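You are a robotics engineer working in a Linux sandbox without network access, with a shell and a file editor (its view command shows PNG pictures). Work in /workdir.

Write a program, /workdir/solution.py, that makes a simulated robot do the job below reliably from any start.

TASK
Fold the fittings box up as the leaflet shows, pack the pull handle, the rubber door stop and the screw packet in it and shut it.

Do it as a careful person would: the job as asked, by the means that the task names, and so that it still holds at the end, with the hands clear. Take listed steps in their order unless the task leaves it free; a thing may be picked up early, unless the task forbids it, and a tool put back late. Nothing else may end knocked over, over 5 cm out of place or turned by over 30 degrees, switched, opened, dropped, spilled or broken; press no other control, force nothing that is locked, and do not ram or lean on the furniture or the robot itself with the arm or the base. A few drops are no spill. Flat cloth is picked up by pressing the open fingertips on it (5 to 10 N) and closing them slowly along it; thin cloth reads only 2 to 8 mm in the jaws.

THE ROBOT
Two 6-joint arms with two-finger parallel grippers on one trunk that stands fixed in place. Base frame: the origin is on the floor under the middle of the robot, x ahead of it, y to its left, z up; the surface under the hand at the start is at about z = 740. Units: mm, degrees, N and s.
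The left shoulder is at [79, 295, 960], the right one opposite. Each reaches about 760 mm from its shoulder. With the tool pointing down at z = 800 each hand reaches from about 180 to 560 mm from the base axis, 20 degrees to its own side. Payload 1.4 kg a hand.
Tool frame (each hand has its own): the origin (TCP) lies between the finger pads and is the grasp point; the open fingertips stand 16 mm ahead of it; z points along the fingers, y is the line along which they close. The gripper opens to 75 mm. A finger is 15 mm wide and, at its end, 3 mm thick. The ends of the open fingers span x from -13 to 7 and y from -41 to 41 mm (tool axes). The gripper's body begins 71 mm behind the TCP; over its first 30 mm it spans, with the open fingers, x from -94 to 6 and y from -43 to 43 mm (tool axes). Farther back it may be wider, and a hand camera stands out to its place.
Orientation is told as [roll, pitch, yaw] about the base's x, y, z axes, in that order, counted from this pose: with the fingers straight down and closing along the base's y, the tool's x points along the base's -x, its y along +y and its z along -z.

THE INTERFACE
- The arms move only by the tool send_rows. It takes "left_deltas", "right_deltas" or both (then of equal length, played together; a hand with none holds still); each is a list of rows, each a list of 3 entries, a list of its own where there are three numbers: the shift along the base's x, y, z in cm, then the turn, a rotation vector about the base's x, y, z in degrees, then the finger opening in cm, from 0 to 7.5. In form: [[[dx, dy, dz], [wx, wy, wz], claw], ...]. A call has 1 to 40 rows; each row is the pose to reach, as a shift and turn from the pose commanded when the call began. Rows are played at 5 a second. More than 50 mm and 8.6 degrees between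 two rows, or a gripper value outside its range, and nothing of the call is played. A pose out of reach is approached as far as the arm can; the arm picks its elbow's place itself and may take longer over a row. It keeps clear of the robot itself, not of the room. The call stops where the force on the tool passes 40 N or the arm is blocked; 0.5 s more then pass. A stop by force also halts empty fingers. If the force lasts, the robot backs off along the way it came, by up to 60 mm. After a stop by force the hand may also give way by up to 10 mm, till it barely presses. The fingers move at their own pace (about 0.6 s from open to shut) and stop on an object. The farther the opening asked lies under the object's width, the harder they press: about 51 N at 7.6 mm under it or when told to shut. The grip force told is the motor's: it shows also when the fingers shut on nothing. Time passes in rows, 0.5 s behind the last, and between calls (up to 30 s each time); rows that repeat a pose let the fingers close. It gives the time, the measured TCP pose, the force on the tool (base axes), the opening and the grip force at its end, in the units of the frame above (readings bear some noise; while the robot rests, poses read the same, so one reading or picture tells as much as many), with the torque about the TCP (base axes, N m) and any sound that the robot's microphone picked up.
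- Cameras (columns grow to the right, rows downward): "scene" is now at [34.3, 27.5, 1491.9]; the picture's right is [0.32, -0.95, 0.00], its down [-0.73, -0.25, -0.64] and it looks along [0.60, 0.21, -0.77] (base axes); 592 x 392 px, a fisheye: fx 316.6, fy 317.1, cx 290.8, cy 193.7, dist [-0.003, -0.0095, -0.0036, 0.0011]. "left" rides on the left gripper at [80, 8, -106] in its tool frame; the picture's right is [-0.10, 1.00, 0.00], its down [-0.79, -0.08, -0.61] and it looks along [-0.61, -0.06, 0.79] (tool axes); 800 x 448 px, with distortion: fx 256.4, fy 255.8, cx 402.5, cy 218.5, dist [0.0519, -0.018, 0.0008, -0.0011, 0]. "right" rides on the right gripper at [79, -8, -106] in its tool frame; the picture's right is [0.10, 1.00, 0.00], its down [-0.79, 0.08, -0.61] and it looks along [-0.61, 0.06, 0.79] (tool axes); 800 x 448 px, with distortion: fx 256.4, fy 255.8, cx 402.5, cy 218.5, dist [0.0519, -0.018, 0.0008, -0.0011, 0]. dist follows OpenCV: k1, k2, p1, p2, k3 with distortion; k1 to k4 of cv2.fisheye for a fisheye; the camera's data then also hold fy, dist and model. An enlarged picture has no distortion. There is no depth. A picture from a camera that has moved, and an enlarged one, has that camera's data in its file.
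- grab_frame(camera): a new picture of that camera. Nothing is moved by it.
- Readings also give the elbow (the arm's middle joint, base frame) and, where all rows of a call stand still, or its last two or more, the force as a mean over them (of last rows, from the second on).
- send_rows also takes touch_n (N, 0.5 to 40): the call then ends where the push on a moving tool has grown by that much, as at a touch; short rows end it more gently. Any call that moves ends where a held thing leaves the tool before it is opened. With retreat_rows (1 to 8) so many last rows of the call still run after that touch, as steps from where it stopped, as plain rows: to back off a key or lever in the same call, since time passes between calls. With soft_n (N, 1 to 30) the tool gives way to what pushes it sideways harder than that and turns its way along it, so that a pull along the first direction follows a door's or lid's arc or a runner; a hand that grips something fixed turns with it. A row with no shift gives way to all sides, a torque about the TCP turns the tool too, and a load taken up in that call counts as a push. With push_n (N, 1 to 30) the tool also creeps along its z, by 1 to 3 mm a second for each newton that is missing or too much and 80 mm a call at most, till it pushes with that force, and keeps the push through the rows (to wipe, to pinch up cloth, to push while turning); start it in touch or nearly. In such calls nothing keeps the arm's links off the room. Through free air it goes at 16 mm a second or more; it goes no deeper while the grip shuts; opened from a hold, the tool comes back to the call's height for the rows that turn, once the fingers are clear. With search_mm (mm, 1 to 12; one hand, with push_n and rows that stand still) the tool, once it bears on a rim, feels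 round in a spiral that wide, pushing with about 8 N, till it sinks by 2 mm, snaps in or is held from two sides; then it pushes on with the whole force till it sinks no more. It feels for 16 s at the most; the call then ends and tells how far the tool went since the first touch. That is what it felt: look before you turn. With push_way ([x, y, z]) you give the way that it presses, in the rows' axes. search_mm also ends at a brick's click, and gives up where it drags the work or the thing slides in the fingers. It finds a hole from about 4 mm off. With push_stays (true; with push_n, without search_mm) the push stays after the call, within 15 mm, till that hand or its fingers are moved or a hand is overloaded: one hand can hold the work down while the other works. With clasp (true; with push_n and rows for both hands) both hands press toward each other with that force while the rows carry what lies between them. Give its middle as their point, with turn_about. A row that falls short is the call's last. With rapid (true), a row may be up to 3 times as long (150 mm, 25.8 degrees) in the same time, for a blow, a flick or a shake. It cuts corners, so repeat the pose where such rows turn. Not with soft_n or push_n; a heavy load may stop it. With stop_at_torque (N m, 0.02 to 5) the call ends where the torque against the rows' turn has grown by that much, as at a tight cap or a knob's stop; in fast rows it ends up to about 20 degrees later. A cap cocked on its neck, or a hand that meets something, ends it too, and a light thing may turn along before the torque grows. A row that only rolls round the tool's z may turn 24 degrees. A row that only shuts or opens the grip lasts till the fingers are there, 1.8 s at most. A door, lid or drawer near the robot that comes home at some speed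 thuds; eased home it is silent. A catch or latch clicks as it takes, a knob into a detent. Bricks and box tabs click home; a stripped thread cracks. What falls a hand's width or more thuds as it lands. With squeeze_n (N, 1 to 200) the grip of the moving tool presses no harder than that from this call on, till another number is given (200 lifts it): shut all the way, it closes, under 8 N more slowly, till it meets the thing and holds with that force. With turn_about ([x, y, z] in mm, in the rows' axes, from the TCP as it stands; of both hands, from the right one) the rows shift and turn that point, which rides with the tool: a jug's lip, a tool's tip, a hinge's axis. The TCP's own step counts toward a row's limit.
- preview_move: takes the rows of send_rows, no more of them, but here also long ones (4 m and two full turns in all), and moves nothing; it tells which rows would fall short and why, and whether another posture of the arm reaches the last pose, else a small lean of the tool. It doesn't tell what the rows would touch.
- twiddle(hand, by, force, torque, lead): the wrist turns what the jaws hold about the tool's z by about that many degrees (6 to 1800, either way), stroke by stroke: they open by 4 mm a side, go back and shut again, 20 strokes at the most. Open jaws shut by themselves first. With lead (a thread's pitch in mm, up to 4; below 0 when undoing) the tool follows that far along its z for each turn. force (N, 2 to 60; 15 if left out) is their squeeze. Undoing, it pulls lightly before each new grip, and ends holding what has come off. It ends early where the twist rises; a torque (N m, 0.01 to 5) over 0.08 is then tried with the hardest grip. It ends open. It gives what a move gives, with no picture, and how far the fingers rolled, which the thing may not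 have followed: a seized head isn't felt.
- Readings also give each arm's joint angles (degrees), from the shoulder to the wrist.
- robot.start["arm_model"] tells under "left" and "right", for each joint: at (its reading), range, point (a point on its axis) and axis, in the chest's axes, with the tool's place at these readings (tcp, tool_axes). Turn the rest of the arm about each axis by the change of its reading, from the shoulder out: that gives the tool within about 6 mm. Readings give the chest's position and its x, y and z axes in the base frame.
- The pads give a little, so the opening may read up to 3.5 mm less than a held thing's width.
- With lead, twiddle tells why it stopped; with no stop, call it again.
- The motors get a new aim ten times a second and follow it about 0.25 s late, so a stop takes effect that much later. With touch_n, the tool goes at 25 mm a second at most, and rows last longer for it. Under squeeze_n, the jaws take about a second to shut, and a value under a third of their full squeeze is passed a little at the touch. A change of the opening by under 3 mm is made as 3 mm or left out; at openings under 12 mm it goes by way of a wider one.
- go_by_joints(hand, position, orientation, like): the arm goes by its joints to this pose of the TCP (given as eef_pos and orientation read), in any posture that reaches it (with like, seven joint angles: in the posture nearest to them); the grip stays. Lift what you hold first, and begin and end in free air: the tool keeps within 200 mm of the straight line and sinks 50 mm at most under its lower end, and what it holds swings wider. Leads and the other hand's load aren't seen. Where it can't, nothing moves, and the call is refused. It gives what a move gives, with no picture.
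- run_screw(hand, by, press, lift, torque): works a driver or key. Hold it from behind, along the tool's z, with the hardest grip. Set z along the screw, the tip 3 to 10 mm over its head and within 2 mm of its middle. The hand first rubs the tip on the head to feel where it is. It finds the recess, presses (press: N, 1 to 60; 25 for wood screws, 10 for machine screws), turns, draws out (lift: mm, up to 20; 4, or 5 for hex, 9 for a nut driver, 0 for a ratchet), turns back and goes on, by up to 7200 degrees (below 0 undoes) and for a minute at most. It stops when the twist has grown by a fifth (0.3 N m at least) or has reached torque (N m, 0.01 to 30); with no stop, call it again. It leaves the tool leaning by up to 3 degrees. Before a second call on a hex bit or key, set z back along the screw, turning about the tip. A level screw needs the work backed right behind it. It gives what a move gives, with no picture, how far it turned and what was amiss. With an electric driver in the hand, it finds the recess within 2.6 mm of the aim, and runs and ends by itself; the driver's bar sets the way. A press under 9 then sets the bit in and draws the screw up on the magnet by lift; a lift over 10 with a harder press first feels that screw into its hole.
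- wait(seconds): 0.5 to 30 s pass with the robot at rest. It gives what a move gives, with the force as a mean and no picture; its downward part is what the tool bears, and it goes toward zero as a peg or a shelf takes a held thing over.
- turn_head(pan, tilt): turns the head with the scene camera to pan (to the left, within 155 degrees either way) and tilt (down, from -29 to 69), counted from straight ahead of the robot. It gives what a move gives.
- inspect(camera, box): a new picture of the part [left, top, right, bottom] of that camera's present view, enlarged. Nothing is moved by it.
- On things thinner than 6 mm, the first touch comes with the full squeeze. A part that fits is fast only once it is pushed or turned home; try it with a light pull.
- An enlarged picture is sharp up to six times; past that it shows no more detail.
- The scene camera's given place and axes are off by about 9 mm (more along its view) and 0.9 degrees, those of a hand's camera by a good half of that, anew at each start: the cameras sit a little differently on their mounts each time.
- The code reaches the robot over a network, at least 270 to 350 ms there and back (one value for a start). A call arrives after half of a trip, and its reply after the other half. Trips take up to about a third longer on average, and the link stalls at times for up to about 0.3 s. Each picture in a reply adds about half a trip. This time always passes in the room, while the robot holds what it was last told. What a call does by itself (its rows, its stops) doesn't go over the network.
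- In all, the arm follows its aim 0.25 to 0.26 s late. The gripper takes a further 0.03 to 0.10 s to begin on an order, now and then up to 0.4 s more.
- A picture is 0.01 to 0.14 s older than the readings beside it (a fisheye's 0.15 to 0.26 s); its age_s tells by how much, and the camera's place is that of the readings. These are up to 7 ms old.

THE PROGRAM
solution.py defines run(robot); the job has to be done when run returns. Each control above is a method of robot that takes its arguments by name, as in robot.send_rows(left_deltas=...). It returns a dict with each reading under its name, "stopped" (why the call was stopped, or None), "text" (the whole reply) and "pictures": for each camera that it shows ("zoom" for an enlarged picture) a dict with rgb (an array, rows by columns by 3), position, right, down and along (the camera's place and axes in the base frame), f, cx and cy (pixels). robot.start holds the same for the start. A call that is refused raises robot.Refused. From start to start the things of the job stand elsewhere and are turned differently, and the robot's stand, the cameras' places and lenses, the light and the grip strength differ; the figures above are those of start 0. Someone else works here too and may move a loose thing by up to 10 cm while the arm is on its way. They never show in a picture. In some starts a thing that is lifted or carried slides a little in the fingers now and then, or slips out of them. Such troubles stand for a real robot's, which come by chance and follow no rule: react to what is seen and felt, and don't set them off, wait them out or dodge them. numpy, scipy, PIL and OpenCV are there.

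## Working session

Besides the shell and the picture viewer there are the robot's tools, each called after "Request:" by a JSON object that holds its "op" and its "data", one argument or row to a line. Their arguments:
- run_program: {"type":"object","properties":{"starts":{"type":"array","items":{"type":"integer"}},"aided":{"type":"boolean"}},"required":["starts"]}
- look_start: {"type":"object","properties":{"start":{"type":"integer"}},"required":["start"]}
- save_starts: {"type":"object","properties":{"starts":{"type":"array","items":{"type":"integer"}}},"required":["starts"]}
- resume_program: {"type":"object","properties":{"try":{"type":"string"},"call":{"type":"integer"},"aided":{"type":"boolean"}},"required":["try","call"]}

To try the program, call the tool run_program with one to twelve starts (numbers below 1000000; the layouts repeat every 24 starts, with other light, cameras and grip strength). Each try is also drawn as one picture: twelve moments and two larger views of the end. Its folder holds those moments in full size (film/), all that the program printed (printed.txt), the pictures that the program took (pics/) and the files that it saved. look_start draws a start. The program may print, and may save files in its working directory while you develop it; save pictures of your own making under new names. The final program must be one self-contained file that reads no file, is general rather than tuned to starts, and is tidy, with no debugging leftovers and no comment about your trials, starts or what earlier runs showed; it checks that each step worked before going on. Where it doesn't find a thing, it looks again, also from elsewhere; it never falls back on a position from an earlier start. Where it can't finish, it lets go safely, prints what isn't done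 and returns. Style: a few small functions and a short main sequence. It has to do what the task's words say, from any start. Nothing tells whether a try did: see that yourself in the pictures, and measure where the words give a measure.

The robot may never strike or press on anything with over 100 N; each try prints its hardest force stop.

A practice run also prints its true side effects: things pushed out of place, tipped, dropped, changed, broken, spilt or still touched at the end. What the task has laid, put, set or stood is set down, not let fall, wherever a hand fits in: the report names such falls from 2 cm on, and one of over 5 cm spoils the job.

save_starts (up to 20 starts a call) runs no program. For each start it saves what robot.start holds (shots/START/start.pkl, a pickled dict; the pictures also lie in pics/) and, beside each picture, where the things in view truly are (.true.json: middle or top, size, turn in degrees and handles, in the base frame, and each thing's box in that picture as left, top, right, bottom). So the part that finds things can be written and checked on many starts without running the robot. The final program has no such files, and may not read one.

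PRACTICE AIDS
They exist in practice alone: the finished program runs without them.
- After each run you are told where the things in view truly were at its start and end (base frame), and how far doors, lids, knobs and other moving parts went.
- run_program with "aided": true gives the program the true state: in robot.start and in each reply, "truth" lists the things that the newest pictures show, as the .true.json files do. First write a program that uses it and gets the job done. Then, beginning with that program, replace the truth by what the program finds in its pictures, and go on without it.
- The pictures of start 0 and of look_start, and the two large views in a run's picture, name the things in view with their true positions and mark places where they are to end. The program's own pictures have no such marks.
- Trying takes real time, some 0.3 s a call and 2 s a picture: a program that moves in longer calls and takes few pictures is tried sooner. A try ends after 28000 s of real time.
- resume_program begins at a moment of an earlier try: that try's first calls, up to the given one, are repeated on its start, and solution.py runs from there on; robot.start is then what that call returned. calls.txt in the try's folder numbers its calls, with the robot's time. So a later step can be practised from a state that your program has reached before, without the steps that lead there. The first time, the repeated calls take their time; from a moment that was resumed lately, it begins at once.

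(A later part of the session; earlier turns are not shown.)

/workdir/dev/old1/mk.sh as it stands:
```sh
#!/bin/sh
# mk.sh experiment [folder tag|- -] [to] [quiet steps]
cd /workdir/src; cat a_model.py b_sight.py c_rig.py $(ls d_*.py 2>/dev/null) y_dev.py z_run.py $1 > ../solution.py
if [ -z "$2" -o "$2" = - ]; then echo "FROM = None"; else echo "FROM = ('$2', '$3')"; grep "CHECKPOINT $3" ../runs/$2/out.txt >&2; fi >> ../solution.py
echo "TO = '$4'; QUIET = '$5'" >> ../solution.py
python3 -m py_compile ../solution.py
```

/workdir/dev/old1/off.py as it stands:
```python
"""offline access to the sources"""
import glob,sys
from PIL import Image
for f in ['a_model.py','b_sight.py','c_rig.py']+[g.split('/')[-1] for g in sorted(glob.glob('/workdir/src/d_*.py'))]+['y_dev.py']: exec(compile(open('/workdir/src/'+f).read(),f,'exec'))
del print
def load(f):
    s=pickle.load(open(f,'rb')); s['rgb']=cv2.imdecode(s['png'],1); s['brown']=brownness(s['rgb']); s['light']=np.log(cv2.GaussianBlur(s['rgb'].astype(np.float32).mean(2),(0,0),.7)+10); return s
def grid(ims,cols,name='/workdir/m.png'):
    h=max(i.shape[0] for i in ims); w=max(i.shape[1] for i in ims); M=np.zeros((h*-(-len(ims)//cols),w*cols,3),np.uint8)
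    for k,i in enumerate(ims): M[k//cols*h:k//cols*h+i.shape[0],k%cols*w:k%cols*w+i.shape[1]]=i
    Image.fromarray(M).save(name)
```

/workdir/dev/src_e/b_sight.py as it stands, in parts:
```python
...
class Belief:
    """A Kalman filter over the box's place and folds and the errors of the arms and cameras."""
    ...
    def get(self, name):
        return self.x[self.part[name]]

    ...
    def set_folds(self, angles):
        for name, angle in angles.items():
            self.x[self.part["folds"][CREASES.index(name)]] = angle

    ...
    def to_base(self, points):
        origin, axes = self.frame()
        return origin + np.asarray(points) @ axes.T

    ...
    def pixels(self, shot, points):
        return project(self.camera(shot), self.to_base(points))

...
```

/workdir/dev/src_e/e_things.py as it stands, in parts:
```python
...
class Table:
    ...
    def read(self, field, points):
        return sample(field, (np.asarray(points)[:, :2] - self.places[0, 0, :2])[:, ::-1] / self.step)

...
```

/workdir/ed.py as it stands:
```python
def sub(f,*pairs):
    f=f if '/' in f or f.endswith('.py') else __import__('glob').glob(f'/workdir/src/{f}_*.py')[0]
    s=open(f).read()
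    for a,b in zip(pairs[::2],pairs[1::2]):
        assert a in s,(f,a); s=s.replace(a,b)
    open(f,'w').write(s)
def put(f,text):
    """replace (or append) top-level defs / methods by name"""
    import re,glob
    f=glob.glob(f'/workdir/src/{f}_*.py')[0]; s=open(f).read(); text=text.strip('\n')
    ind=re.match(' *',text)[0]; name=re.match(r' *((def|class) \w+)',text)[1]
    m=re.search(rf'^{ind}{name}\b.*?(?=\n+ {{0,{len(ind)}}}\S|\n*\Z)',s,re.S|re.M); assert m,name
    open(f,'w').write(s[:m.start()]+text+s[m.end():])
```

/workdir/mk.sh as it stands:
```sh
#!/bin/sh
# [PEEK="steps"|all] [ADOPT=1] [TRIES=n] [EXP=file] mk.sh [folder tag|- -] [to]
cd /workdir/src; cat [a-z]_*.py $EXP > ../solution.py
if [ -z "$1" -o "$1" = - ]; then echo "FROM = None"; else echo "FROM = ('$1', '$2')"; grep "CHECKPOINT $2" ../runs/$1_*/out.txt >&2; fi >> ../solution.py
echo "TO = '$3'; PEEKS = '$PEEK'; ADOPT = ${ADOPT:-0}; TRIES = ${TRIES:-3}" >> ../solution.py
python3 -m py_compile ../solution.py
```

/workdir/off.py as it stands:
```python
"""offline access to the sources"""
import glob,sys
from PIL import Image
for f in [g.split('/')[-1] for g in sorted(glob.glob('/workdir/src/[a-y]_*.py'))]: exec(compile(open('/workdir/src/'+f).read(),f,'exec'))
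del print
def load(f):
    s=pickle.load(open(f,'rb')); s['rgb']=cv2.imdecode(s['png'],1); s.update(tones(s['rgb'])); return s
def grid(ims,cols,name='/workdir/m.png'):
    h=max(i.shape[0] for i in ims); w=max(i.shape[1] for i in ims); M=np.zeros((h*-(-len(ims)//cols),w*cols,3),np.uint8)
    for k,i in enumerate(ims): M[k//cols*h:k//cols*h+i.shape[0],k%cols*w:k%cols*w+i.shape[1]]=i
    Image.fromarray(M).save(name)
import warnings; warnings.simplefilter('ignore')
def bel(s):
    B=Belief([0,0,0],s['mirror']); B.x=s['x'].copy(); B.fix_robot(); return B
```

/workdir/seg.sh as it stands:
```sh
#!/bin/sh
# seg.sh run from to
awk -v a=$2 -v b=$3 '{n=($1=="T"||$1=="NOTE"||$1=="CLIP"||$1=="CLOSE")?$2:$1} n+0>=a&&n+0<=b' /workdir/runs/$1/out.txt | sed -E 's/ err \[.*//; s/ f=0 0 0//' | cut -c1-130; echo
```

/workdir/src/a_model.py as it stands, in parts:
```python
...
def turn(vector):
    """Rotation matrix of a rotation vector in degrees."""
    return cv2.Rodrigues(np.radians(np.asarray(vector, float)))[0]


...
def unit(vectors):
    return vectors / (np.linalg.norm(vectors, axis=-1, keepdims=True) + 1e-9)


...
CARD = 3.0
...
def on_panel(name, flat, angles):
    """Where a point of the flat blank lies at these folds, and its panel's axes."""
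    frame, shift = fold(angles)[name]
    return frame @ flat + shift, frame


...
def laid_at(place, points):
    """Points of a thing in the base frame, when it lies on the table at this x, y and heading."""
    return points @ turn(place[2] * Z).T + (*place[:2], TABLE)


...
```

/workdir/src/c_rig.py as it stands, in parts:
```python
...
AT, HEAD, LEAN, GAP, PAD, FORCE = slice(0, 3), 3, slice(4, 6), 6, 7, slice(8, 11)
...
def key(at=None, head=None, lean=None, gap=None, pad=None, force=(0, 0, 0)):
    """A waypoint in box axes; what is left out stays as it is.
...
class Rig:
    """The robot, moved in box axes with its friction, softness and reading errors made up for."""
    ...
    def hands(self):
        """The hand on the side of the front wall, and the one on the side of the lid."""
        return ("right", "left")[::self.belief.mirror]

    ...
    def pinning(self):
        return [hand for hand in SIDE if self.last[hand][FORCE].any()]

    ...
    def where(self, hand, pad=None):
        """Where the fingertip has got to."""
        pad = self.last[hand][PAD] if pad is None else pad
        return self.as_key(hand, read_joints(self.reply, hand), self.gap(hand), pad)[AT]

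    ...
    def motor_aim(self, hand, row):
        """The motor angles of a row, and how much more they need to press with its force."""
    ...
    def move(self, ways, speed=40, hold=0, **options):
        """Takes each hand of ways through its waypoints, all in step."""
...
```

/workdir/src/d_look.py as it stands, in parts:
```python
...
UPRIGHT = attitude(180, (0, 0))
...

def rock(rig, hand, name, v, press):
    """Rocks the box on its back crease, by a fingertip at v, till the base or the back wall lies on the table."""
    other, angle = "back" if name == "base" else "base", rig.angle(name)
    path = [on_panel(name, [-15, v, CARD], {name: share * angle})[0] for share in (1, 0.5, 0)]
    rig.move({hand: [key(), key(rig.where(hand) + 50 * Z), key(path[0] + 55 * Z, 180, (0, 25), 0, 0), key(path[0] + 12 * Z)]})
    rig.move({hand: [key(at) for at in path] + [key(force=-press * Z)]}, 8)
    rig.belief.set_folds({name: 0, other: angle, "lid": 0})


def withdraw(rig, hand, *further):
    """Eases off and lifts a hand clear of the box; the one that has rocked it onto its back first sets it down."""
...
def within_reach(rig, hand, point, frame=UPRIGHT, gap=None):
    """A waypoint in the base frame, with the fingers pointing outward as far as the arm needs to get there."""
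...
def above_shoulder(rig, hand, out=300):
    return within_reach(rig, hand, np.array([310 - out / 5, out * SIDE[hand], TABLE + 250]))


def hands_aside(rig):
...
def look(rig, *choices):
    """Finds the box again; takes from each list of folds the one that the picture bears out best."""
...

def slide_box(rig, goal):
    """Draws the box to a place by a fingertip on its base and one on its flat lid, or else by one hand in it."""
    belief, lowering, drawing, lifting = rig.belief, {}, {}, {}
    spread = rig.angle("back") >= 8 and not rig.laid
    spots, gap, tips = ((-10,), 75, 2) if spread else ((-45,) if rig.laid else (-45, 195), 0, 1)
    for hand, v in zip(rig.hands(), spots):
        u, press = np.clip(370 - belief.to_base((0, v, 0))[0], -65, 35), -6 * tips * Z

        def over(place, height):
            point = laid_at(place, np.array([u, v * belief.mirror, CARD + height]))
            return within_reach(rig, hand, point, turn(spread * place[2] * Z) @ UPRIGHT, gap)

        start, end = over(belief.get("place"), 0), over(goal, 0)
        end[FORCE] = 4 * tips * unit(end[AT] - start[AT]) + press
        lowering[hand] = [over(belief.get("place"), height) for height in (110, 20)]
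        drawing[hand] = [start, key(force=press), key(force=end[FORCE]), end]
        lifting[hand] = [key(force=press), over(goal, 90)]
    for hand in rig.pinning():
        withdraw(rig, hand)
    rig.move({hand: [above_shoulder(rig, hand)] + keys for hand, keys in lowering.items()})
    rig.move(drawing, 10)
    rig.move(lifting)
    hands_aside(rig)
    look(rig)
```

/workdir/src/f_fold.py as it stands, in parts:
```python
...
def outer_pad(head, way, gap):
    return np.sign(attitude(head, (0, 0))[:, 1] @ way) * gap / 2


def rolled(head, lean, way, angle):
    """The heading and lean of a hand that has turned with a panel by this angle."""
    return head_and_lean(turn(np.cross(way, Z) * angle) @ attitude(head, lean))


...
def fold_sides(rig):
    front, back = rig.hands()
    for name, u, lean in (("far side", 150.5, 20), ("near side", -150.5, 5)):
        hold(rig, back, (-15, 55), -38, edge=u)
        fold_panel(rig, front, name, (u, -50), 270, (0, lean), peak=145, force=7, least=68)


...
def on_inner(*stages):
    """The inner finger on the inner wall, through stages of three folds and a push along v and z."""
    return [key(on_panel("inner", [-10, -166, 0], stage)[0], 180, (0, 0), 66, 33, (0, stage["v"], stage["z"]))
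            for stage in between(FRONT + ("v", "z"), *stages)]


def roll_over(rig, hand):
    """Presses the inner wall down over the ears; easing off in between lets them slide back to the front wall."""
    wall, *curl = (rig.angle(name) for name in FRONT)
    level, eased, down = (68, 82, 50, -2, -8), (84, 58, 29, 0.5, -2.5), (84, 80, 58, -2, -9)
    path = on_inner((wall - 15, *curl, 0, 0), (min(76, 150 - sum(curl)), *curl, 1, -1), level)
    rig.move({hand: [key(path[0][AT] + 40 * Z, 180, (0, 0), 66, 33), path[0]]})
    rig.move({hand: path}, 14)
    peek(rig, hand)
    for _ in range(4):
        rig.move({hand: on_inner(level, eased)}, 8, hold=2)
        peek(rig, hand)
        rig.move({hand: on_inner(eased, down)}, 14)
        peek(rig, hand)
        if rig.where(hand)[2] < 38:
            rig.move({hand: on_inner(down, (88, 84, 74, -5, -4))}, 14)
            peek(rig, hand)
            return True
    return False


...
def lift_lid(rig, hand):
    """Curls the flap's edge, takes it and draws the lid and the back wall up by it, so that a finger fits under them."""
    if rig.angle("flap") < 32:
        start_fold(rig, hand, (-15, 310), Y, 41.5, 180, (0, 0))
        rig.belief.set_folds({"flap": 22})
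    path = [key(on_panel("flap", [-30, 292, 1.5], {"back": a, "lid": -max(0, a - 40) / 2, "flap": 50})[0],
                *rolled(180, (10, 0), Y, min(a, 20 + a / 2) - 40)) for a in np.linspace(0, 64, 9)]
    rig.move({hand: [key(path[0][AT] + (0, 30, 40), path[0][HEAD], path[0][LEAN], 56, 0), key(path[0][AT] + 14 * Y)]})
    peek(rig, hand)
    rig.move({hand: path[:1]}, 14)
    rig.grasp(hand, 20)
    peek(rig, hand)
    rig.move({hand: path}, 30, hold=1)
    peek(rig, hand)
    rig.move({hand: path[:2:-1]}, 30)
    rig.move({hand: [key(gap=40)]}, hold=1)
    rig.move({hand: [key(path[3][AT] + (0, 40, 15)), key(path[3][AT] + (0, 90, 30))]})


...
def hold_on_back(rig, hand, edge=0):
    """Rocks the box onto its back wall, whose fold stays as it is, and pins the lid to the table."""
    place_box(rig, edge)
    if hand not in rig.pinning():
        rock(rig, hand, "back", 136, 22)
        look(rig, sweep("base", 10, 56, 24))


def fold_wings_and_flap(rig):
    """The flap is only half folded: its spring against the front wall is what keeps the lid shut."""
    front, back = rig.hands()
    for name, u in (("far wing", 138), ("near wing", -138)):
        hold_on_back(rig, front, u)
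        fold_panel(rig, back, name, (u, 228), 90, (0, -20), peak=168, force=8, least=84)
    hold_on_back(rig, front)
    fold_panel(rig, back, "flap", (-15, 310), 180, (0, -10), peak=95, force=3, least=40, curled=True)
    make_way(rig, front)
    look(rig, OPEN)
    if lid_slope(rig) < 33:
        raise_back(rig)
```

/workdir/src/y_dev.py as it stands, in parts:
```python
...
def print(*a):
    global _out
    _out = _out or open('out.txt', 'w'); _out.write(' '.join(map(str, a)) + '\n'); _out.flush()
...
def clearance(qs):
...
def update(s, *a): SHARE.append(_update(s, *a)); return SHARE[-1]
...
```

```bash
cd /workdir; cat > ord.sh <<'E'
#!/bin/sh
cd /workdir; for d in runs/$1_*; do echo "== $d $(grep -hE '^(FAILED|GAVE|LOOKFAIL)' $d/out.txt | tr '\n' ';') $(grep CHECKPOINT $d/out.txt | tail -1) $(tail -2 $d/printed.txt)"; sed -n '/CHECKPOINT fold_front /,/CHECKPOINT fold_wings_and_flap/p' $d/out.txt | grep -E '^(   T|NOTE|CLOSE|CHECK|CLIP)' | sed -E 's/ err \[.*//; s/^ +T //; s/CHECKPOINT/@/; s/\| saw +/|/; s/ fit / /' | cut -c1-150 | tr '\n' ';'; echo; done
E
chmod +x ord.sh; ./ord.sh 102
```

```text
== runs/102_start2 FAILED 259 the box did not stay where it was pinned ;LOOKFAIL the box did not stay where it was pinned;FAILED 285 the box could not be drawn into reach ;FAILED 311 the box could not be drawn into reach ;GAVE UP the box could not be drawn into reach; CHECKPOINT raise_back 228 t=655 
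@ fold_front 204 t=582;207 top=88 inner=92 ffe=90 |fit 0.98;221 back=10 flap=24 |back=12 lid=9 0.97;227 back=37 |back=39 lid=9 0.96;@ raise_back 228 t=655;233 x=339 y=91 yaw=1 |fit 0.99;CLIP 234 left [39.   1.3 90.7 90.9 -2.  40.5];236 back=30 lid=9 y=79 tilt=31 |base=16 0.61;260 y=85 yaw=-1 tilt=0 |fit 0.96;265 x=407 |fit 0.97;270 x=360 y=90 |fit 0.98;275 x=419 y=83 |fit 0.98;280 x=361 y=94 |fit 0.98;285 x=424 y=77 yaw=-3 |fit 0.98;286  |fit 0.98;291 x=374 y=92 |fit 0.99;296 x=407 y=81 |fit 0.97;301 x=361 y=96 yaw=-1 |fit 0.98;306 x=422 y=73 yaw=-3 |fit 0.97;CLIP 308 left [-35.2  38.  116.2  41.6  -4.3 -36.2];311 x=359 y=106 yaw=0 |fit 0.98;
== runs/102_start289  CHECKPOINT shut 361 t=1000 
@ fold_front 199 t=535;202 top=88 inner=91 ffe=90 |fit 1.00;216 back=15 flap=24 |back=15 lid=3 1.00;222 back=37 flap=21 |back=36 lid=3 1.00;@ raise_back 223 t=606;228 x=396 y=-90 |fit 1.00;CLIP 229 right [-40.5   0.4  91.2  90.1   0.1 -38.3];231 back=31 y=-79 tilt=31 |base=30 1.00;246 fw=89 |fw=90 0.90;261 nw=88 |nw=86 1.00;267 flap=51 |flap=52 1.00;272 y=-84 yaw=0 tilt=0 |back=33 lid=0 1.00;275 back=32 |fit 1.00;281 back=40 |back=42 lid=0 1.00;@ fold_wings_and_flap 282 t=768;
== runs/102_start290 FAILED 253 the box could not be drawn into reach ;FAILED 279 the box could not be drawn into reach ;FAILED 310 the box could not be drawn into reach ;GAVE UP the box could not be drawn into reach; CHECKPOINT raise_back 228 t=633 
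@ fold_front 204 t=561;207 top=88 inner=91 ffe=90 |fit 1.00;221 back=9 flap=24 |back=12(9) lid=9 1.00;227 back=36 |back=42(36) lid=6 0.99;@ raise_back 228 t=633;233 x=339 yaw=1 |fit 0.99;238 x=373 y=81 |fit 0.99;243 x=320 y=100 |fit 0.99;248 x=386 y=74 yaw=-3 |fit 0.99;CLIP 250 left [-34.5  37.8 116.5  41.7  -4.7 -36.1];253 x=319 y=111 yaw=0 |fit 0.99;254  |fit 0.99;259 x=403 y=89 yaw=-5 |fit 0.99;264 x=372 y=86 yaw=-2 |fit 0.98;269 x=421 |fit 0.99;274 x=361 y=95 yaw=0 |fit 0.99;279 x=426 y=79 yaw=-3 |fit 0.99;280  |fit 0.98;285 x=379 y=92 |fit 0.99;290 x=338 yaw=0 |fit 0.99;295 x=373 y=84 |fit 0.99;300 x=322 y=96 |fit 0.99;305 x=385 y=78 yaw=-3 |fit 0.99;CLIP 307 left [-35.3  38.  116.   41.6  -3.7 -37. ];310 x=318 y=105 yaw=0 |fit 0.98;
== runs/102_start291 FAILED 190 the front wall's tabs are not in their slots ;FAILED 208 the front wall's tabs are not in their slots ;FAILED 226 the front wall's tabs are not in their slots ;GAVE UP the front wall's tabs are not in their slots; CHECKPOINT fold_front_ears 156 t=435 

== runs/102_start292  CHECKPOINT shut 336 t=942 
@ fold_front 185 t=515;188 top=87 inner=92 ffe=90 |fit 0.99;202 back=15 flap=24 |back=18 lid=0 1.00;208 back=37 flap=22 |back=39 lid=0 0.97;@ raise_back 209 t=586;212 back=31 y=74 tilt=31 |base=30 0.99;232 fw=91 |fw=92 0.97;246 nw=88 |nw=86 0.97;252 flap=50 |flap=52 0.99;257 y=85 tilt=0 |back=36 lid=-3(1) 0.98;@ fold_wings_and_flap 257 t=706;
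== runs/102_start293  CHECKPOINT shut 399 t=1125 
@ fold_front 197 t=541;200 top=87 inner=92 ffe=90 |fit 0.99;214 back=15 flap=24 |back=18(15) lid=-3 1.00;220 back=37 flap=21 |back=36 lid=0 1.00;@ raise_back 221 t=613;224 back=31 x=384 y=-87 tilt=31 |base=32 1.00;242 fw=90 |fw=92 0.93;261 nw=88 |nw=88 0.98;270 yaw=1 tilt=0 |fit 1.00;CLIP 271 right [-41.4   0.3  96.5  88.   -2.8 -39.4];273 back=5 tilt=5 |base=10 1.00;279 flap=48 |flap=42(48) 0.98;284 tilt=0 |back=6 lid=0 1.00;287  |fit 0.85;296 back=15 flap=45 |back=18(15) lid=-3 1.00;302 back=37 |back=39 lid=-3 1.00;@ fold_wings_and_flap 303 t=842;
```

```bash
cd /workdir && ./seg.sh 102_start2 207 262 | grep -v "at=-1[5-9][0-9] [-0-9]* 250"; ./seg.sh 102_start290 229 243 | grep -v " 250 o"; ./seg.sh 102_start291 156 208| grep -v " 250 o"
```

```text
   T 207 top=88 inner=92 ffe=90 | saw  fit 0.98
208 r at=-15 262 13 o=180 0 -2 d=0 0 0 F=-1 0 -2 g=56
209 r at=-15 262 3 o=180 0 -2 d=-1 -2 -4 f=0 -4 -23 F=0 -2 -24 g=49
210 r at=-15 266 3 o=180 0 24 d=-2 3 -3 f=0 -2 -18 F=1 -5 -18 g=38
211 r at=-15 266 3 o=180 0 47 d=-3 2 -2 f=0 0 -14 F=2 -4 -14 g=36
212 r at=-15 262 48 o=180 0 0 d=1 0 0 F=-4 2 1 g=57
213 r at=-30 298 20 o=184 11 -40 d=-1 1 -1 F=-1 -1 -2 g=57
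214 r at=-30 284 20 o=184 11 -40 d=-1 -1 0 F=-3 0 2 g=57
215 r at=-30 284 20 o=184 11 -40 d=0 5 -2 F=-2 -1 1 g=5
217 r at=-30 181 181 o=179 10 12 d=1 0 -2 F=3 -5 2 g=2
218 r at=-30 258 102 o=181 10 -16 d=0 1 1 F=-2 0 -2 g=2
219 r at=-30 258 102 o=181 10 -16 d=0 1 -1 F=2 -1 -1 g=40
220 r at=-30 348 132 o=182 10 -16 d=1 1 1 F=0 0 2 g=39
   T 221 back=10 flap=24 | saw back=12 lid=9 fit 0.97
222 r at=-75 305 16 o=180 0 -52 d=-1 0 0 F=2 2 -2 g=0
223 r at=-10 117 75 o=180 0 -52 d=-1 5 -2 F=-1 -4 -3 g=0
224 r at=-10 68 80 o=180 0 -52 d=-1 -2 -1 f=0 -3 -1 F=3 -4 -2 g=0
225 r at=-40 310 50 o=180 0 -20 d=0 0 1 F=-4 1 2 g=0
226 r at=0 335 115 o=180 0 0 d=0 0 1 F=5 -2 0 g=0
   T 227 back=37 | saw back=39 lid=9 fit 0.96
228 l at=0 -205 115 o=180 0 0 d=-1 0 2 F=3 -1 0 g=0
229 l at=-29 -10 23 o=180 0 0 d=-1 1 1 F=1 1 -2 g=75
230 l at=-72 -3 3 o=179 0 0 d=-24 -3 2 f=-8 1 -12 F=-7 1 -10 g=75
231 l at=-72 -3 93 o=179 0 0 d=2 -2 2 F=0 0 2 g=75
   T 233 x=339 y=91 yaw=1 | saw  fit 0.99
CLIP 234 left [39.   1.3 90.7 90.9 -2.  40.5]
234 l at=-15 127 45 o=180 0 25 d=-2 0 0 F=-1 1 -2 g=0
235 l at=-15 136 3 o=180 0 25 d=-1 -5 1 f=0 0 -22 F=2 4 -26 g=0
   T 236 back=30 lid=9 y=79 tilt=31 | saw base=16 fit 0.61
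237 r at=90 228 13 o=90 -2 -20 d=-2 0 0 F=-1 0 -2 g=56
238 r at=90 228 3 o=90 -2 -20 d=-9 2 -6 f=-4 0 -23 F=-2 -1 -25 g=45
239 r at=94 228 3 o=86 23 -21 d=-8 2 -5 f=-2 0 -18 F=-7 1 -12 g=36
240 r at=94 228 3 o=81 45 -22 d=-8 1 -6 f=0 0 -14 F=2 -1 -19 g=36
241 r at=90 228 48 o=90 0 -20 d=1 1 -2 F=7 -1 1 g=56
242 r at=147 228 2 o=90 -2 -20 d=-4 -1 -1 F=0 -1 -2 g=71
243 r at=99 228 31 o=90 0 -20 d=-9 0 -3 f=-5 0 0 F=-8 0 1 g=71
244 r at=81 228 26 o=90 0 -20 d=7 0 1 f=-3 0 -2 F=-9 1 0 g=71
245 r at=79 228 25 o=90 0 -20 d=4 1 0 f=-3 0 -3 F=-8 2 1 g=71
246 r at=75 228 21 o=90 0 -20 d=6 1 3 f=-3 0 -4 F=-8 0 -3 g=71
247 r at=73 228 18 o=90 0 -20 d=-1 1 0 f=-3 0 -5 F=-7 0 -2 g=71
248 r at=69 228 10 o=90 0 -20 d=-4 1 -3 f=-1 0 -6 F=-2 -1 -6 g=71
249 r at=69 228 9 o=90 0 -20 d=-3 1 -2 f=-1 0 -5 F=1 1 -2 g=71
250 r at=120 228 85 o=90 0 -20 d=1 1 1 F=2 0 3 g=70
251 r at=0 335 115 o=90 0 0 d=-1 -2 0 F=-3 0 0 g=70
253 r at=0 345 130 o=90 0 0 d=-1 1 0 F=3 0 1 g=43
254 l at=-15 23 31 o=180 0 25 d=0 1 1 F=0 0 -2 g=0
255 l at=-15 20 3 o=180 0 25 d=-3 -1 2 f=0 0 -3 F=1 0 -8 g=0
256 l at=-18 19 90 o=180 0 25 d=2 1 4 F=0 1 2 g=0
257 l at=-135 -386 250 o=180 0 0 d=1 -3 1 F=3 -3 2 g=0
257 r at=-140 554 250 o=180 0 0 d=0 2 -2 F=2 3 3 g=0
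   T 260 y=85 yaw=-1 tilt=0 | saw  fit 0.96
261 l at=23 -10 23 o=180 0 0 d=-3 4 0 F=-1 1 -2 g=75
262 l at=70 -13 3 o=179 0 0 d=27 1 1 f=8 0 -12 F=10 2 -13 g=75

229 l at=-25 -10 23 o=180 0 0 d=0 1 0 F=0 1 -2 g=75
230 l at=-64 -7 3 o=179 0 0 d=-22 -4 2 f=-8 1 -12 F=-7 1 -11 g=75
231 l at=-64 -7 93 o=179 0 0 d=3 -4 1 F=1 1 2 g=75
   T 233 x=339 yaw=1 | saw  fit 0.99
234 l at=25 -10 23 o=180 0 0 d=0 2 1 F=-1 0 -3 g=75
235 l at=42 -1 3 o=182 0 0 d=21 6 1 f=7 4 -12 F=8 3 -12 g=75
236 l at=42 -1 93 o=182 0 0 d=2 -3 2 F=-1 0 2 g=75
   T 238 x=373 y=81 | saw  fit 0.99
239 l at=-8 -10 23 o=180 0 0 d=-2 4 1 F=0 1 -1 g=75
240 l at=-46 -20 3 o=179 0 0 d=-27 -11 2 f=-8 -2 -12 F=-7 0 -10 g=75
241 l at=-46 -20 93 o=179 0 0 d=2 -2 1 F=-1 0 2 g=75
   T 243 x=320 y=100 | saw  fit 0.99

156 r at=0 335 115 o=180 0 0 d=2 1 1 F=0 0 3 g=0
157 r at=-20 55 13 o=180 0 -42 d=-3 -1 -1 F=1 -1 -2 g=0
158 r at=-20 55 3 o=180 0 -42 d=-4 3 -3 f=0 0 -22 F=1 -1 -26 g=0
   T 159  | saw  fit 0.93
160 l at=-25 -121 13 o=180 0 2 d=-1 2 0 F=-1 1 -3 g=65
161 l at=-25 -121 3 o=180 0 2 d=-3 1 -5 f=0 4 -23 F=-1 1 -25 g=58
162 l at=-25 -125 3 o=180 0 -24 d=-3 -4 -3 f=0 2 -18 F=4 6 -19 g=49
163 l at=-25 -125 3 o=180 0 -38 d=-4 -6 -3 f=0 1 -15 F=2 5 -16 g=43
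164 l at=-25 -121 48 o=180 0 0 d=-1 -1 0 F=-5 0 1 g=65
165 l at=-20 -188 2 o=177 11 35 d=-2 0 0 F=0 0 -1 g=70
166 l at=-20 -67 88 o=180 10 0 d=0 -2 0 f=0 1 -1 F=3 5 0 g=70
167 l at=-20 -163 110 o=180 10 0 d=1 0 -1 F=0 -1 2 g=70
168 l at=0 -205 115 o=180 0 0 d=0 1 -1 F=5 1 0 g=70
   T 169 front=41 inner=15 ffe=78 | saw front=40 top=14(1) inner=6(15) fit 1.00
170 l at=-18 -152 98 o=177 10 30 d=-1 0 0 F=-4 0 0 g=43
171 l at=-18 -113 31 o=177 10 30 d=-2 -1 -1 F=-1 1 -1 g=43
172 l at=-18 -113 31 o=177 10 30 d=-2 0 -1 F=1 0 -1 g=5
174 l at=-18 -115 33 o=184 11 -47 d=-1 2 5 F=3 1 -4 g=3
175 l at=-18 -110 35 o=180 10 -5 d=-1 -4 1 F=-4 -2 1 g=3
176 l at=-18 -103 112 o=180 10 -5 d=1 1 -1 F=0 1 2 g=36
177 l at=0 -205 115 o=180 0 0 d=0 -1 -1 F=5 0 1 g=36
   T 178 top=39 inner=11 | saw front=48(41) top=28(39) inner=12 fit 1.00
179 l at=-10 -132 66 o=180 0 0 d=-1 -1 0 F=-1 0 -2 g=66
180 l at=-10 -57 41 o=180 0 0 d=0 20 12 f=0 -2 -8 F=0 -5 -14 g=66
181 l at=-10 -43 61 o=180 0 0 d=-1 -1 0 f=0 0 -2 F=1 2 1 g=66
182 l at=-10 -49 31 o=180 0 0 d=-1 15 17 f=0 -2 -9 F=0 -3 -18 g=66
183 l at=-10 -43 61 o=180 0 0 d=-1 -1 -1 f=0 0 -2 F=1 2 1 g=66
184 l at=-10 -49 31 o=180 0 0 d=0 14 16 f=0 -2 -9 F=0 -2 -20 g=66
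185 l at=-10 -43 61 o=180 0 0 d=-1 -1 0 f=0 0 -2 F=0 2 0 g=66
186 l at=-10 -49 31 o=180 0 0 d=-1 13 13 f=0 -2 -9 F=1 -2 -17 g=66
187 l at=-10 -43 61 o=180 0 0 d=-1 -1 -2 f=0 0 -2 F=0 1 0 g=66
188 l at=-10 -49 31 o=180 0 0 d=-1 11 7 f=0 -2 -9 F=0 -3 -14 g=66
189 l at=0 -205 115 o=180 0 0 d=-1 -4 -1 F=2 -1 1 g=66
   T 190 front=51 inner=16 fs=69 ns=73 x=387 | saw front=56(51) top=35(39) inner=15 ns=66(73) fs=64(69) nfe=78 ffe=78 fit 1.00
191 r at=0 335 115 o=181 0 0 d=2 1 2 F=3 1 2 g=0
   T 193  | saw  fit 0.96
194 r at=-20 55 13 o=180 0 -42 d=-3 -1 -1 F=0 0 -2 g=0
195 r at=-20 55 3 o=180 0 -42 d=-4 3 -3 f=0 0 -22 F=5 -3 -26 g=0
   T 196 y=85 | saw  fit 0.96
197 l at=-10 -116 74 o=180 0 0 d=-2 4 0 F=0 0 -2 g=66
198 l at=-10 -57 41 o=180 0 0 d=0 12 12 f=0 -2 -8 F=0 -4 -16 g=66
199 l at=-10 -43 61 o=180 0 0 d=-1 -3 -1 f=0 0 -2 F=0 1 1 g=66
200 l at=-10 -49 31 o=180 0 0 d=0 8 19 f=0 -2 -9 F=-1 -1 -21 g=66
201 l at=-10 -43 61 o=180 0 0 d=-1 -3 -2 f=0 0 -2 F=0 3 0 g=66
202 l at=-10 -49 31 o=180 0 0 d=-1 7 18 f=0 -2 -9 F=0 -1 -23 g=66
203 l at=-10 -43 61 o=180 0 0 d=-1 -3 -2 f=0 0 -2 F=0 1 1 g=66
204 l at=-10 -49 31 o=180 0 0 d=-1 7 17 f=0 -2 -9 F=-2 -1 -21 g=66
205 l at=-10 -43 61 o=180 0 0 d=-1 -4 -2 f=0 0 -2 F=0 2 0 g=66
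206 l at=-10 -49 31 o=180 0 0 d=-1 6 13 f=0 -2 -9 F=0 -1 -19 g=66
207 l at=0 -205 115 o=180 0 0 d=0 -4 -1 F=0 -1 2 g=66
   T 208 front=53 inner=19 yaw=2 | saw front=56(53) top=35(39) inner=15(19) ns=66(73) fs=64(69) nfe=78 ffe=78 fit 1.00
```

```bash
cd /workdir && for d in runs/07[5789]_* runs/08[358]_* runs/102_*; do [ -f $d/ck_fold_front_ears.pkl ] && python3 - $d <<'E'
import re,sys
d=sys.argv[1]; s=open(d+'/out.txt').read(); a,b=s.split('CHECKPOINT fold_front_ears'); b=b.split('CHECKPOINT')[0]
pre=a+b.split('at=-10 -57 41')[0]; T={}
for l in pre.split('\n'):
    if l.startswith('   T'): T.update(re.findall(r'(\w+)=(-?\d+)',l.split('|')[0]))
print(d[5:].replace('_start',':'),*[f'{k}{T.get(k)}' for k in 'ns fs nfe ffe front top inner'.split()],'|',*[m.replace(' ',',') for m in re.findall(r'at=-10 -(?:57 41|49 31) o=[-\d ]+d=-?\d+ (-?\d+ -?\d+)',b)][:7])
E
done; python3 - <<'E'
from off import *
ims=[]
for n in (169,178,190,193):
    s=load(f'runs/102_start291/shots/{n}.pkl'); B=bel(s); x,y=B.pixels(s,np.array([[0,-60,30.]]))[0]; h=int(s['f']*150/850)
    ims.append(cv2.resize(cv2.getRectSubPix(s['rgb'],(int(1.3*h),2*h),(float(x),float(y))),(390,600),interpolation=cv2.INTER_CUBIC))
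grid(ims,4)
E
```

```text
075:0 ns71 fs71 nfe74 ffe75 front42 top39 inner10 | 9,15 -1,-8
075:1 ns68 fs71 nfe74 ffe75 front42 top31 inner13 | 12,16 9,21 7,15 -3,-9
075:11 ns68 fs70 nfe75 ffe75 front41 top37 inner11 | 12,11 7,15 -5,-11
075:2 ns72 fs74 nfe76 ffe74 front40 top44 inner10 | 8,6 0,-5
075:20 ns69 fs70 nfe75 ffe76 front43 top36 inner10 | 9,14 8,19 6,12 -3,-9
075:3 ns69 fs69 nfe75 ffe75 front44 top40 inner10 | 17,13 13,16 1,-10
075:5 ns68 fs71 nfe76 ffe74 front43 top38 inner10 | 17,11 8,17 -1,-9
075:9 ns70 fs71 nfe75 ffe75 front43 top37 inner11 | 10,15 10,17 -1,-8
077:2 ns70 fs72 nfe74 ffe75 front41 top42 inner9 | 10,6 -2,-15
077:21 ns68 fs70 nfe76 ffe77 front44 top40 inner9 | 12,10 0,-10
077:4 ns72 fs73 nfe76 ffe76 front42 top37 inner11 | 10,12 -2,-11
077:6 ns68 fs70 nfe74 ffe75 front41 top38 inner11 | 11,17 14,18 9,5
078:12 ns70 fs70 nfe75 ffe77 front42 top43 inner11 | 18,14 15,12 1,-7
078:13 ns68 fs68 nfe78 ffe79 front46 top42 inner9 | 12,16 15,17 13,11 0,-11
078:14 ns70 fs71 nfe75 ffe76 front44 top39 inner10 | 12,7 -2,-10
078:7 ns72 fs72 nfe74 ffe75 front42 top38 inner12 | 12,16 12,14 -1,-11
078:8 ns71 fs70 nfe73 ffe77 front41 top41 inner10 | 17,15 11,13 -1,-12
079:15 ns70 fs70 nfe78 ffe76 front43 top41 inner10 | 10,14 11,15 -1,-8
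079:16 ns70 fs72 nfe74 ffe76 front39 top42 inner11 | 13,15 1,-5
079:17 ns67 fs72 nfe75 ffe76 front42 top39 inner11 | 15,15 13,16 0,-11
079:22 ns72 fs70 nfe75 ffe76 front40 top40 inner12 | 8,17 9,12 0,-11
079:23 ns68 fs67 nfe75 ffe77 front44 top40 inner10 | 12,15 13,16 12,11 -1,-10
083:102 ns68 fs70 nfe74 ffe74 front41 top32 inner14 | 9,18 12,20 10,14 -1,-11
083:109 ns68 fs67 nfe75 ffe76 front39 top42 inner10 | 15,15 16,15 9,10 0,-10
083:112 ns70 fs71 nfe74 ffe75 front41 top39 inner11 | 11,17 15,14 0,-11
085:102 ns68 fs71 nfe75 ffe76 front39 top40 inner11 | 13,14 13,15 3,3
085:109 ns68 fs70 nfe75 ffe74 front42 top31 inner15 | 16,13 11,19 -2,-12
085:112 ns70 fs71 nfe74 ffe74 front39 top39 inner11 | 8,16 10,14 -2,-10
088:247 ns70 fs71 nfe74 ffe76 front41 top39 inner12 | 10,17 14,14 0,-12
088:250 ns69 fs67 nfe76 ffe76 front40 top39 inner11 | 15,12 14,16 12,12 1,-11
088:253 ns71 fs72 nfe75 ffe76 front42 top41 inner10 | 10,14 10,12 0,-13
102:2 ns73 fs72 nfe74 ffe75 front42 top43 inner10 | 7,7 1,5
102:289 ns68 fs68 nfe75 ffe76 front41 top43 inner11 | 21,13 16,15 9,11 -1,-13
102:290 ns68 fs74 nfe74 ffe74 front41 top42 inner10 | 13,15 3,7
102:291 ns68 fs65 nfe76 ffe78 front41 top39 inner11 | 20,12 15,17 14,16 13,13 11,7 12,12 8,19
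102:292 ns70 fs73 nfe75 ffe75 front39 top40 inner10 | 12,13 2,9 2,3
102:293 ns67 fs75 nfe76 ffe75 front42 top38 inner11 | 17,9 9,12 -1,-10
```

View /workdir/m.png

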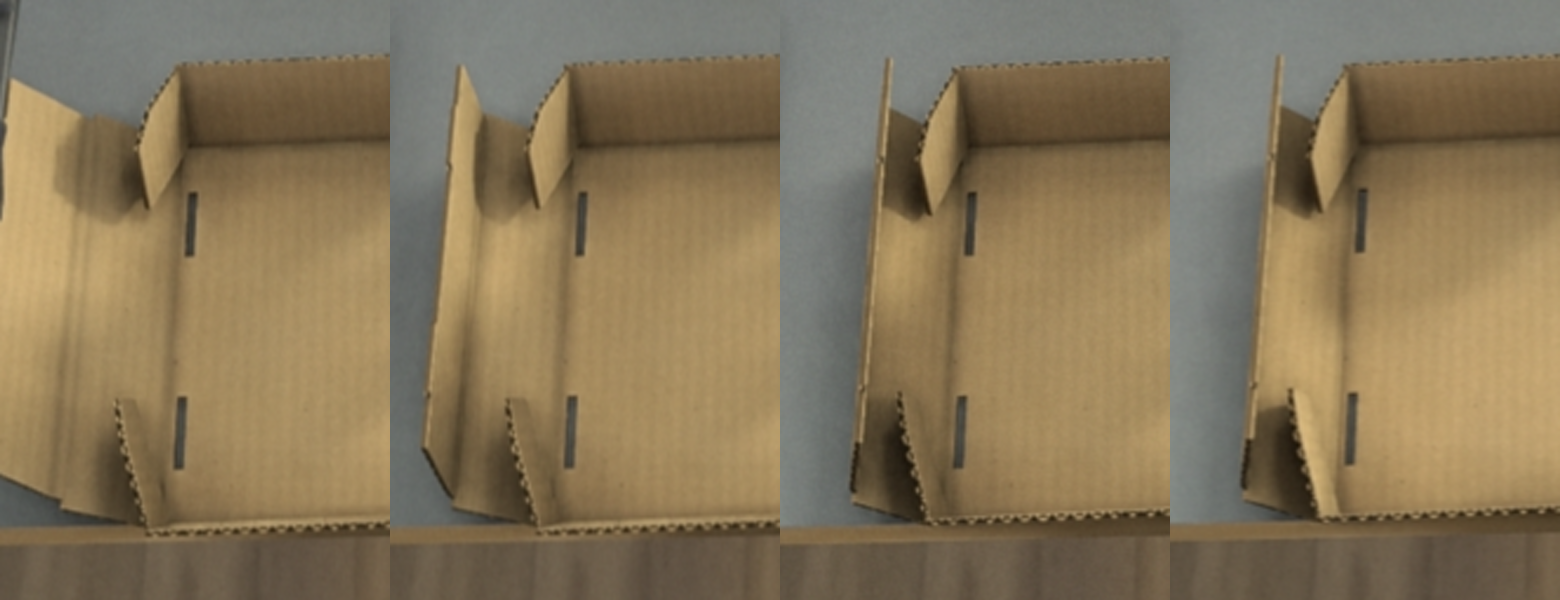

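```bash
cd /workdir && for d in runs/079_* runs/08[358]_* runs/102_*; do [ -f $d/ck_fold_front_ears.pkl ] && echo "${d#runs/}: $(sed -n '1,/CHECKPOINT fold_front_ears/p' $d/out.txt | grep -E '^   T|CHECKPOINT fold' | sed 's/|.*//' | grep -oE '(ns|fs)=[0-9]+|CHECKPOINT' | tr '\n' ' ' | sed 's/CHECKPOINT/|/g; s/=//g')"; done; sed -n '/CHECKPOINT clear_table/,/CHECKPOINT fold_back_ears/p' runs/102_start291/out.txt | sed -E 's/ err \[.*//; s/ f=0 0 0//' | grep -v " 250 o" | tail -52
```

```text
079_start15: fs76 ns73 | ns70 fs74 | fs70 | 
079_start16: fs76 ns76 | ns60 ns73 fs73 | fs72 | 
079_start17: fs76 ns72 | fs74 | ns67 fs72 | 
079_start22: fs75 ns78 | ns74 fs73 | fs70 | 
079_start23: fs72 ns72 | fs70 | ns70 fs67 | 
083_start102: fs75 ns72 | ns70 fs72 | fs70 | 
083_start109: fs71 ns72 | ns70 | fs67 | 
083_start112: fs77 ns76 | ns72 fs74 | ns70 fs71 | 
085_start102: fs76 ns72 | ns70 fs74 | ns68 fs71 | 
085_start109: fs75 ns72 | ns70 fs72 | fs70 | 
085_start112: fs76 ns76 | ns72 fs74 | ns70 fs71 | 
088_start247: fs76 ns76 | ns72 fs73 | ns70 fs71 | 
088_start250: fs72 ns72 | fs70 | fs67 | 
088_start253: fs76 ns76 | ns71 fs74 | fs72 | 
102_start2: fs77 ns78 | ns73 fs74 | fs72 | 
102_start289: fs72 ns72 | ns70 fs70 | ns68 fs68 | 
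102_start290: fs79 ns74 | ns71 fs74 | ns68 | 
102_start291: fs68 ns72 | ns71 | ns68 fs65 | 
102_start292: fs80 ns74 | ns72 fs75 | ns70 fs73 | 
102_start293: fs81 ns73 | ns70 fs78 | ns67 fs75 | 
83 l at=94 -50 3 o=270 -1 20 d=-11 -5 -7 f=-4 0 -23 F=1 2 -27 g=57
84 l at=98 -50 3 o=274 23 21 d=-4 -5 -4 f=-2 0 -18 F=-7 -1 -10 g=42
85 l at=98 -50 3 o=279 45 22 d=-4 -6 -4 f=0 0 -14 F=0 1 -17 g=38
86 l at=94 -50 48 o=270 0 20 d=3 1 -1 F=8 1 0 g=64
87 l at=159 -50 2 o=270 -2 20 d=-1 -1 -1 F=-1 0 -1 g=70
88 l at=102 -50 39 o=270 0 20 d=-8 -3 -7 f=-5 0 0 F=-9 0 2 g=71
89 l at=82 -50 33 o=270 0 20 d=4 -2 -3 f=-3 0 -2 F=-9 -1 2 g=71
90 l at=74 -50 26 o=270 0 20 d=7 -3 1 f=-2 0 -3 F=-8 0 0 g=71
91 l at=72 -50 24 o=270 0 20 d=4 -3 0 f=-3 0 -4 F=-8 -1 0 g=71
92 l at=133 -50 90 o=270 0 20 d=2 0 2 F=0 -1 2 g=70
93 l at=0 -205 115 o=270 0 0 d=0 -1 1 F=-4 -2 0 g=70
   T 94 fs=68 x=385 | saw fs=68 fit 0.85
95 l at=-94 -50 13 o=270 2 5 d=-2 -1 0 F=-1 0 -2 g=64
96 l at=-94 -50 3 o=270 2 5 d=1 -3 -3 f=4 0 -23 F=4 0 -27 g=52
97 l at=-98 -50 3 o=269 -24 5 d=-3 -3 -2 f=2 0 -18 F=6 1 -18 g=45
98 l at=-98 -50 3 o=268 -47 6 d=-2 -3 -2 f=0 0 -14 F=6 2 -15 g=44
99 l at=-94 -50 48 o=270 0 5 d=-1 0 0 F=-4 -2 2 g=64
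100 l at=-159 -50 2 o=270 2 5 d=-2 -2 1 F=0 0 -2 g=70
101 l at=-102 -50 39 o=270 0 5 d=5 3 -3 f=5 0 0 F=8 1 1 g=70
102 l at=-85 -50 35 o=270 0 5 d=0 3 -2 f=4 0 -2 F=9 2 -2 g=70
103 l at=-75 -50 27 o=270 0 5 d=-2 3 0 f=3 0 -3 F=6 0 -4 g=70
104 l at=-72 -50 24 o=270 0 5 d=-2 3 1 f=2 0 -3 F=8 2 -7 g=70
105 l at=-133 -50 90 o=270 0 5 d=0 1 0 F=0 0 3 g=70
106 l at=0 -205 115 o=270 0 0 d=1 -2 0 F=5 0 1 g=70
   T 107 ns=72 | saw ns=70 fit 0.96
108 r at=0 335 115 o=181 0 0 d=0 1 1 F=0 0 2 g=0
CHECKPOINT fold_sides 108 t=296
109 l at=-15 -28 13 o=180 0 30 d=-3 2 0 F=0 1 -1 g=0
110 l at=-15 -28 3 o=180 0 30 d=-4 -4 -5 f=0 0 -14 F=1 -1 -16 g=0
   T 111  | saw  fit 1.00
   T 112  | saw nbe=0 fit 1.00
113 r at=-133 103 12 o=90 1 -36 d=-3 0 -1 F=0 -1 -1 g=72
114 r at=-65 63 28 o=90 -5 -36 d=-1 -2 1 f=0 -1 0 F=3 -4 -1 g=72
115 r at=-92 127 81 o=90 -5 -36 d=1 0 0 F=1 0 2 g=72
116 r at=-110 128 24 o=90 0 -25 d=-1 0 -1 F=-1 -1 -1 g=60
117 r at=-99 52 24 o=90 0 -25 d=1 2 -1 F=2 -3 -1 g=60
118 r at=-97 52 24 o=90 0 -25 d=-4 2 -1 F=4 -4 -1 g=12
119 r at=-99 80 79 o=90 0 -25 d=2 -1 1 F=0 0 4 g=50
120 r at=0 335 115 o=90 0 0 d=0 1 0 F=5 0 1 g=50
   T 121 ns=71 nbe=88 | saw ns=68 nbe=86 fit 0.95
   T 122  | saw fbe=2 fit 0.95
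123 r at=133 103 12 o=90 -1 -36 d=-2 -2 -2 F=0 1 -2 g=72
124 r at=65 63 28 o=90 5 -36 d=1 0 0 f=0 -1 0 F=-4 1 1 g=72
125 r at=92 127 81 o=90 5 -36 d=2 1 1 F=0 0 4 g=72
126 r at=110 128 24 o=90 0 -25 d=0 2 -2 F=1 0 -2 g=60
127 r at=99 52 24 o=90 0 -25 d=-1 2 -1 F=6 -5 -1 g=60
128 r at=97 52 24 o=90 0 -25 d=2 0 1 F=-7 2 -1 g=12
129 r at=99 80 79 o=90 0 -25 d=4 0 5 F=1 1 2 g=50
130 r at=0 335 115 o=90 0 0 d=0 1 0 F=-3 2 1 g=50
   T 131 fbe=90 | saw fs=66 fbe=86(90) fit 0.93
132 l at=0 -205 115 o=180 0 0 d=0 -1 -1 F=4 -2 1 g=0
CHECKPOINT fold_back_ears 132 t=366
```

```bash
cd /workdir && cat > e.py <<'E'
from ed import *
put('d','''
def slide_box(rig, goal):
    """Draws the box to a place by two fingertips: one on the base and one on the flat lid, or else both on the base."""
    for hand in rig.pinning():
        withdraw(rig, hand)
    belief, lowering, drawing, lifting = rig.belief, {}, {}, {}
    spread = rig.angle("back") >= 8 and not rig.laid
    spots, gap, press = ((-10,), 75, -12 * Z) if spread else ((-45,) if rig.laid else (-45, 195), 0, -6 * Z)

    def over(place, height):
        point = laid_at(place, np.array([u, v * belief.mirror, CARD + height]))
        return within_reach(rig, hand, point, turn(spread * place[2] * Z) @ UPRIGHT, gap)

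    for hand, v in zip(rig.hands(), spots):
        u = np.clip(370 - belief.to_base((0, v, 0))[0], -65, 35)
        start, end = over(belief.get("place"), 0), over(goal, 0)
        end[FORCE] = 4 * unit(end[AT] - start[AT]) + press
        lowering[hand] = [over(belief.get("place"), height) for height in (110, 20)]
        drawing[hand] = [start, key(force=press), key(force=end[FORCE]), end]
        lifting[hand] = [key(force=press), over(goal, 90)]
    rig.move({hand: [above_shoulder(rig, hand)] + keys for hand, keys in lowering.items()})
    rig.move(drawing, 10)
    rig.move(lifting)
    hands_aside(rig)
    look(rig)
''')
put('d','''
def rock(rig, hand, name, v, press):
    """Rocks the box on its back crease, by a fingertip at v, till the base or the back wall lies on the table."""
    other, angle, at = "back" if name == "base" else "base", rig.angle(name), rig.where(hand)
    path = [on_panel(name, [-15, v, CARD], {name: share * angle})[0] for share in (1, 0.5, 0)]
    rig.move({hand: [key(), key([*at[:2], max(55, at[2])]), key(path[0] + 55 * Z, 180, (0, 28), 0, 0), key(path[0] + 12 * Z)]})
    rig.move({hand: [key(spot) for spot in path] + [key(force=-press * Z)]}, 8)
    rig.belief.set_folds({name: 0, other: angle, "lid": 0})
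''')
sub('f','rock(rig, hand, "back", 136, 22)','rock(rig, hand, "back", 142, 22)','    hold_on_back(rig, front)\n','',
 'peak=145, force=7, least=68','peak=151, force=7, least=70',
 '''    for _ in range(4):
        rig.move({hand: on_inner(level, eased)}''','''    for _ in range(7):
        rig.move({hand: on_inner(level, eased)}''',
 '''min(a, 20 + a / 2) - 40)) for a in np.linspace(0, 64, 9)]''','''min(a, 20 + a / 2) - 40), force=a / 25 * turn(a * X) @ Y)
            for a in np.linspace(0, 64, 9)]''','(u, 228), 90, (0, -20)','(u, 229), 90, (0, -20)')
E
python3 e.py; cat > t10.py <<'E'
from off import *
import types
def Q(hand,k,place=(393,-85,0)):
    B=Belief(place,1); r=types.SimpleNamespace(belief=B,ways={hand:np.zeros(6)},berth=lambda *a:0)
    q,p=Rig.motor_aim(r,hand,k); return np.r_[q+p*PR,k[GAP]]
def work(v,lean,head=90):
    W={}
    for n,s in(('f',1),('n',-1)):
        way=s*X; pad=-outer_pad(head,way,41)
        W[n+'up']=[key((s*90,v,z),head,(0,lean),56,pad*56/41) for z in (13,45,73)]
        W[n+'sf']=[key((s*94,v,3),*rolled(head,(0,lean),way,a),g,pad*g/41,-Z*(23-a/5)) for a,g in((0,56),(24,36),(47,30))]
        W[n+'b']=[key((s*u,v,z),head,(0,lean),70,outer_pad(head,way,70),-Z*f) for u,z,f in((147,2,0),(97,31,0),(69,9,8),(120,85,0))]
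    W['flap']=[key((-15,265,31),180,(0,-10),70,35)]
    return W
for PR in (0,1):
  for pv,pl,v in ((136,25,228),(142,28,229),(142,30,229)):
    q=Q('right',key((-15,pv,3),180,(0,pl),0,0,-22*Z)); print(PR,pv,pl,{n:min(round(clearance({'right':q,'left':Q('left',k)})) for k in ks) for n,ks in work(v,-20).items()})
E
python3 t10.py; PEEK=raise_back ./mk.sh 102 fold_front fold_wings_and_flap 2>&1 | grep start290
```

```text
0 136 25 {'fup': 17, 'fsf': 1, 'fb': 12, 'nup': 65, 'nsf': 20, 'nb': 46, 'flap': 34}
0 142 28 {'fup': 18, 'fsf': 2, 'fb': 13, 'nup': 66, 'nsf': 19, 'nb': 46, 'flap': 34}
0 142 30 {'fup': 22, 'fsf': 6, 'fb': 16, 'nup': 71, 'nsf': 21, 'nb': 48, 'flap': 38}
1 136 25 {'fup': 55, 'fsf': 63, 'fb': 47, 'nup': 95, 'nsf': 50, 'nb': 71, 'flap': 70}
1 142 28 {'fup': 62, 'fsf': 66, 'fb': 51, 'nup': 100, 'nsf': 52, 'nb': 74, 'flap': 75}
1 142 30 {'fup': 68, 'fsf': 70, 'fb': 57, 'nup': 105, 'nsf': 55, 'nb': 79, 'flap': 81}
../runs/102_start290/out.txt:CHECKPOINT fold_front_ears 167 t=453
../runs/102_start290/out.txt:CHECKPOINT fold_front 204 t=561
```

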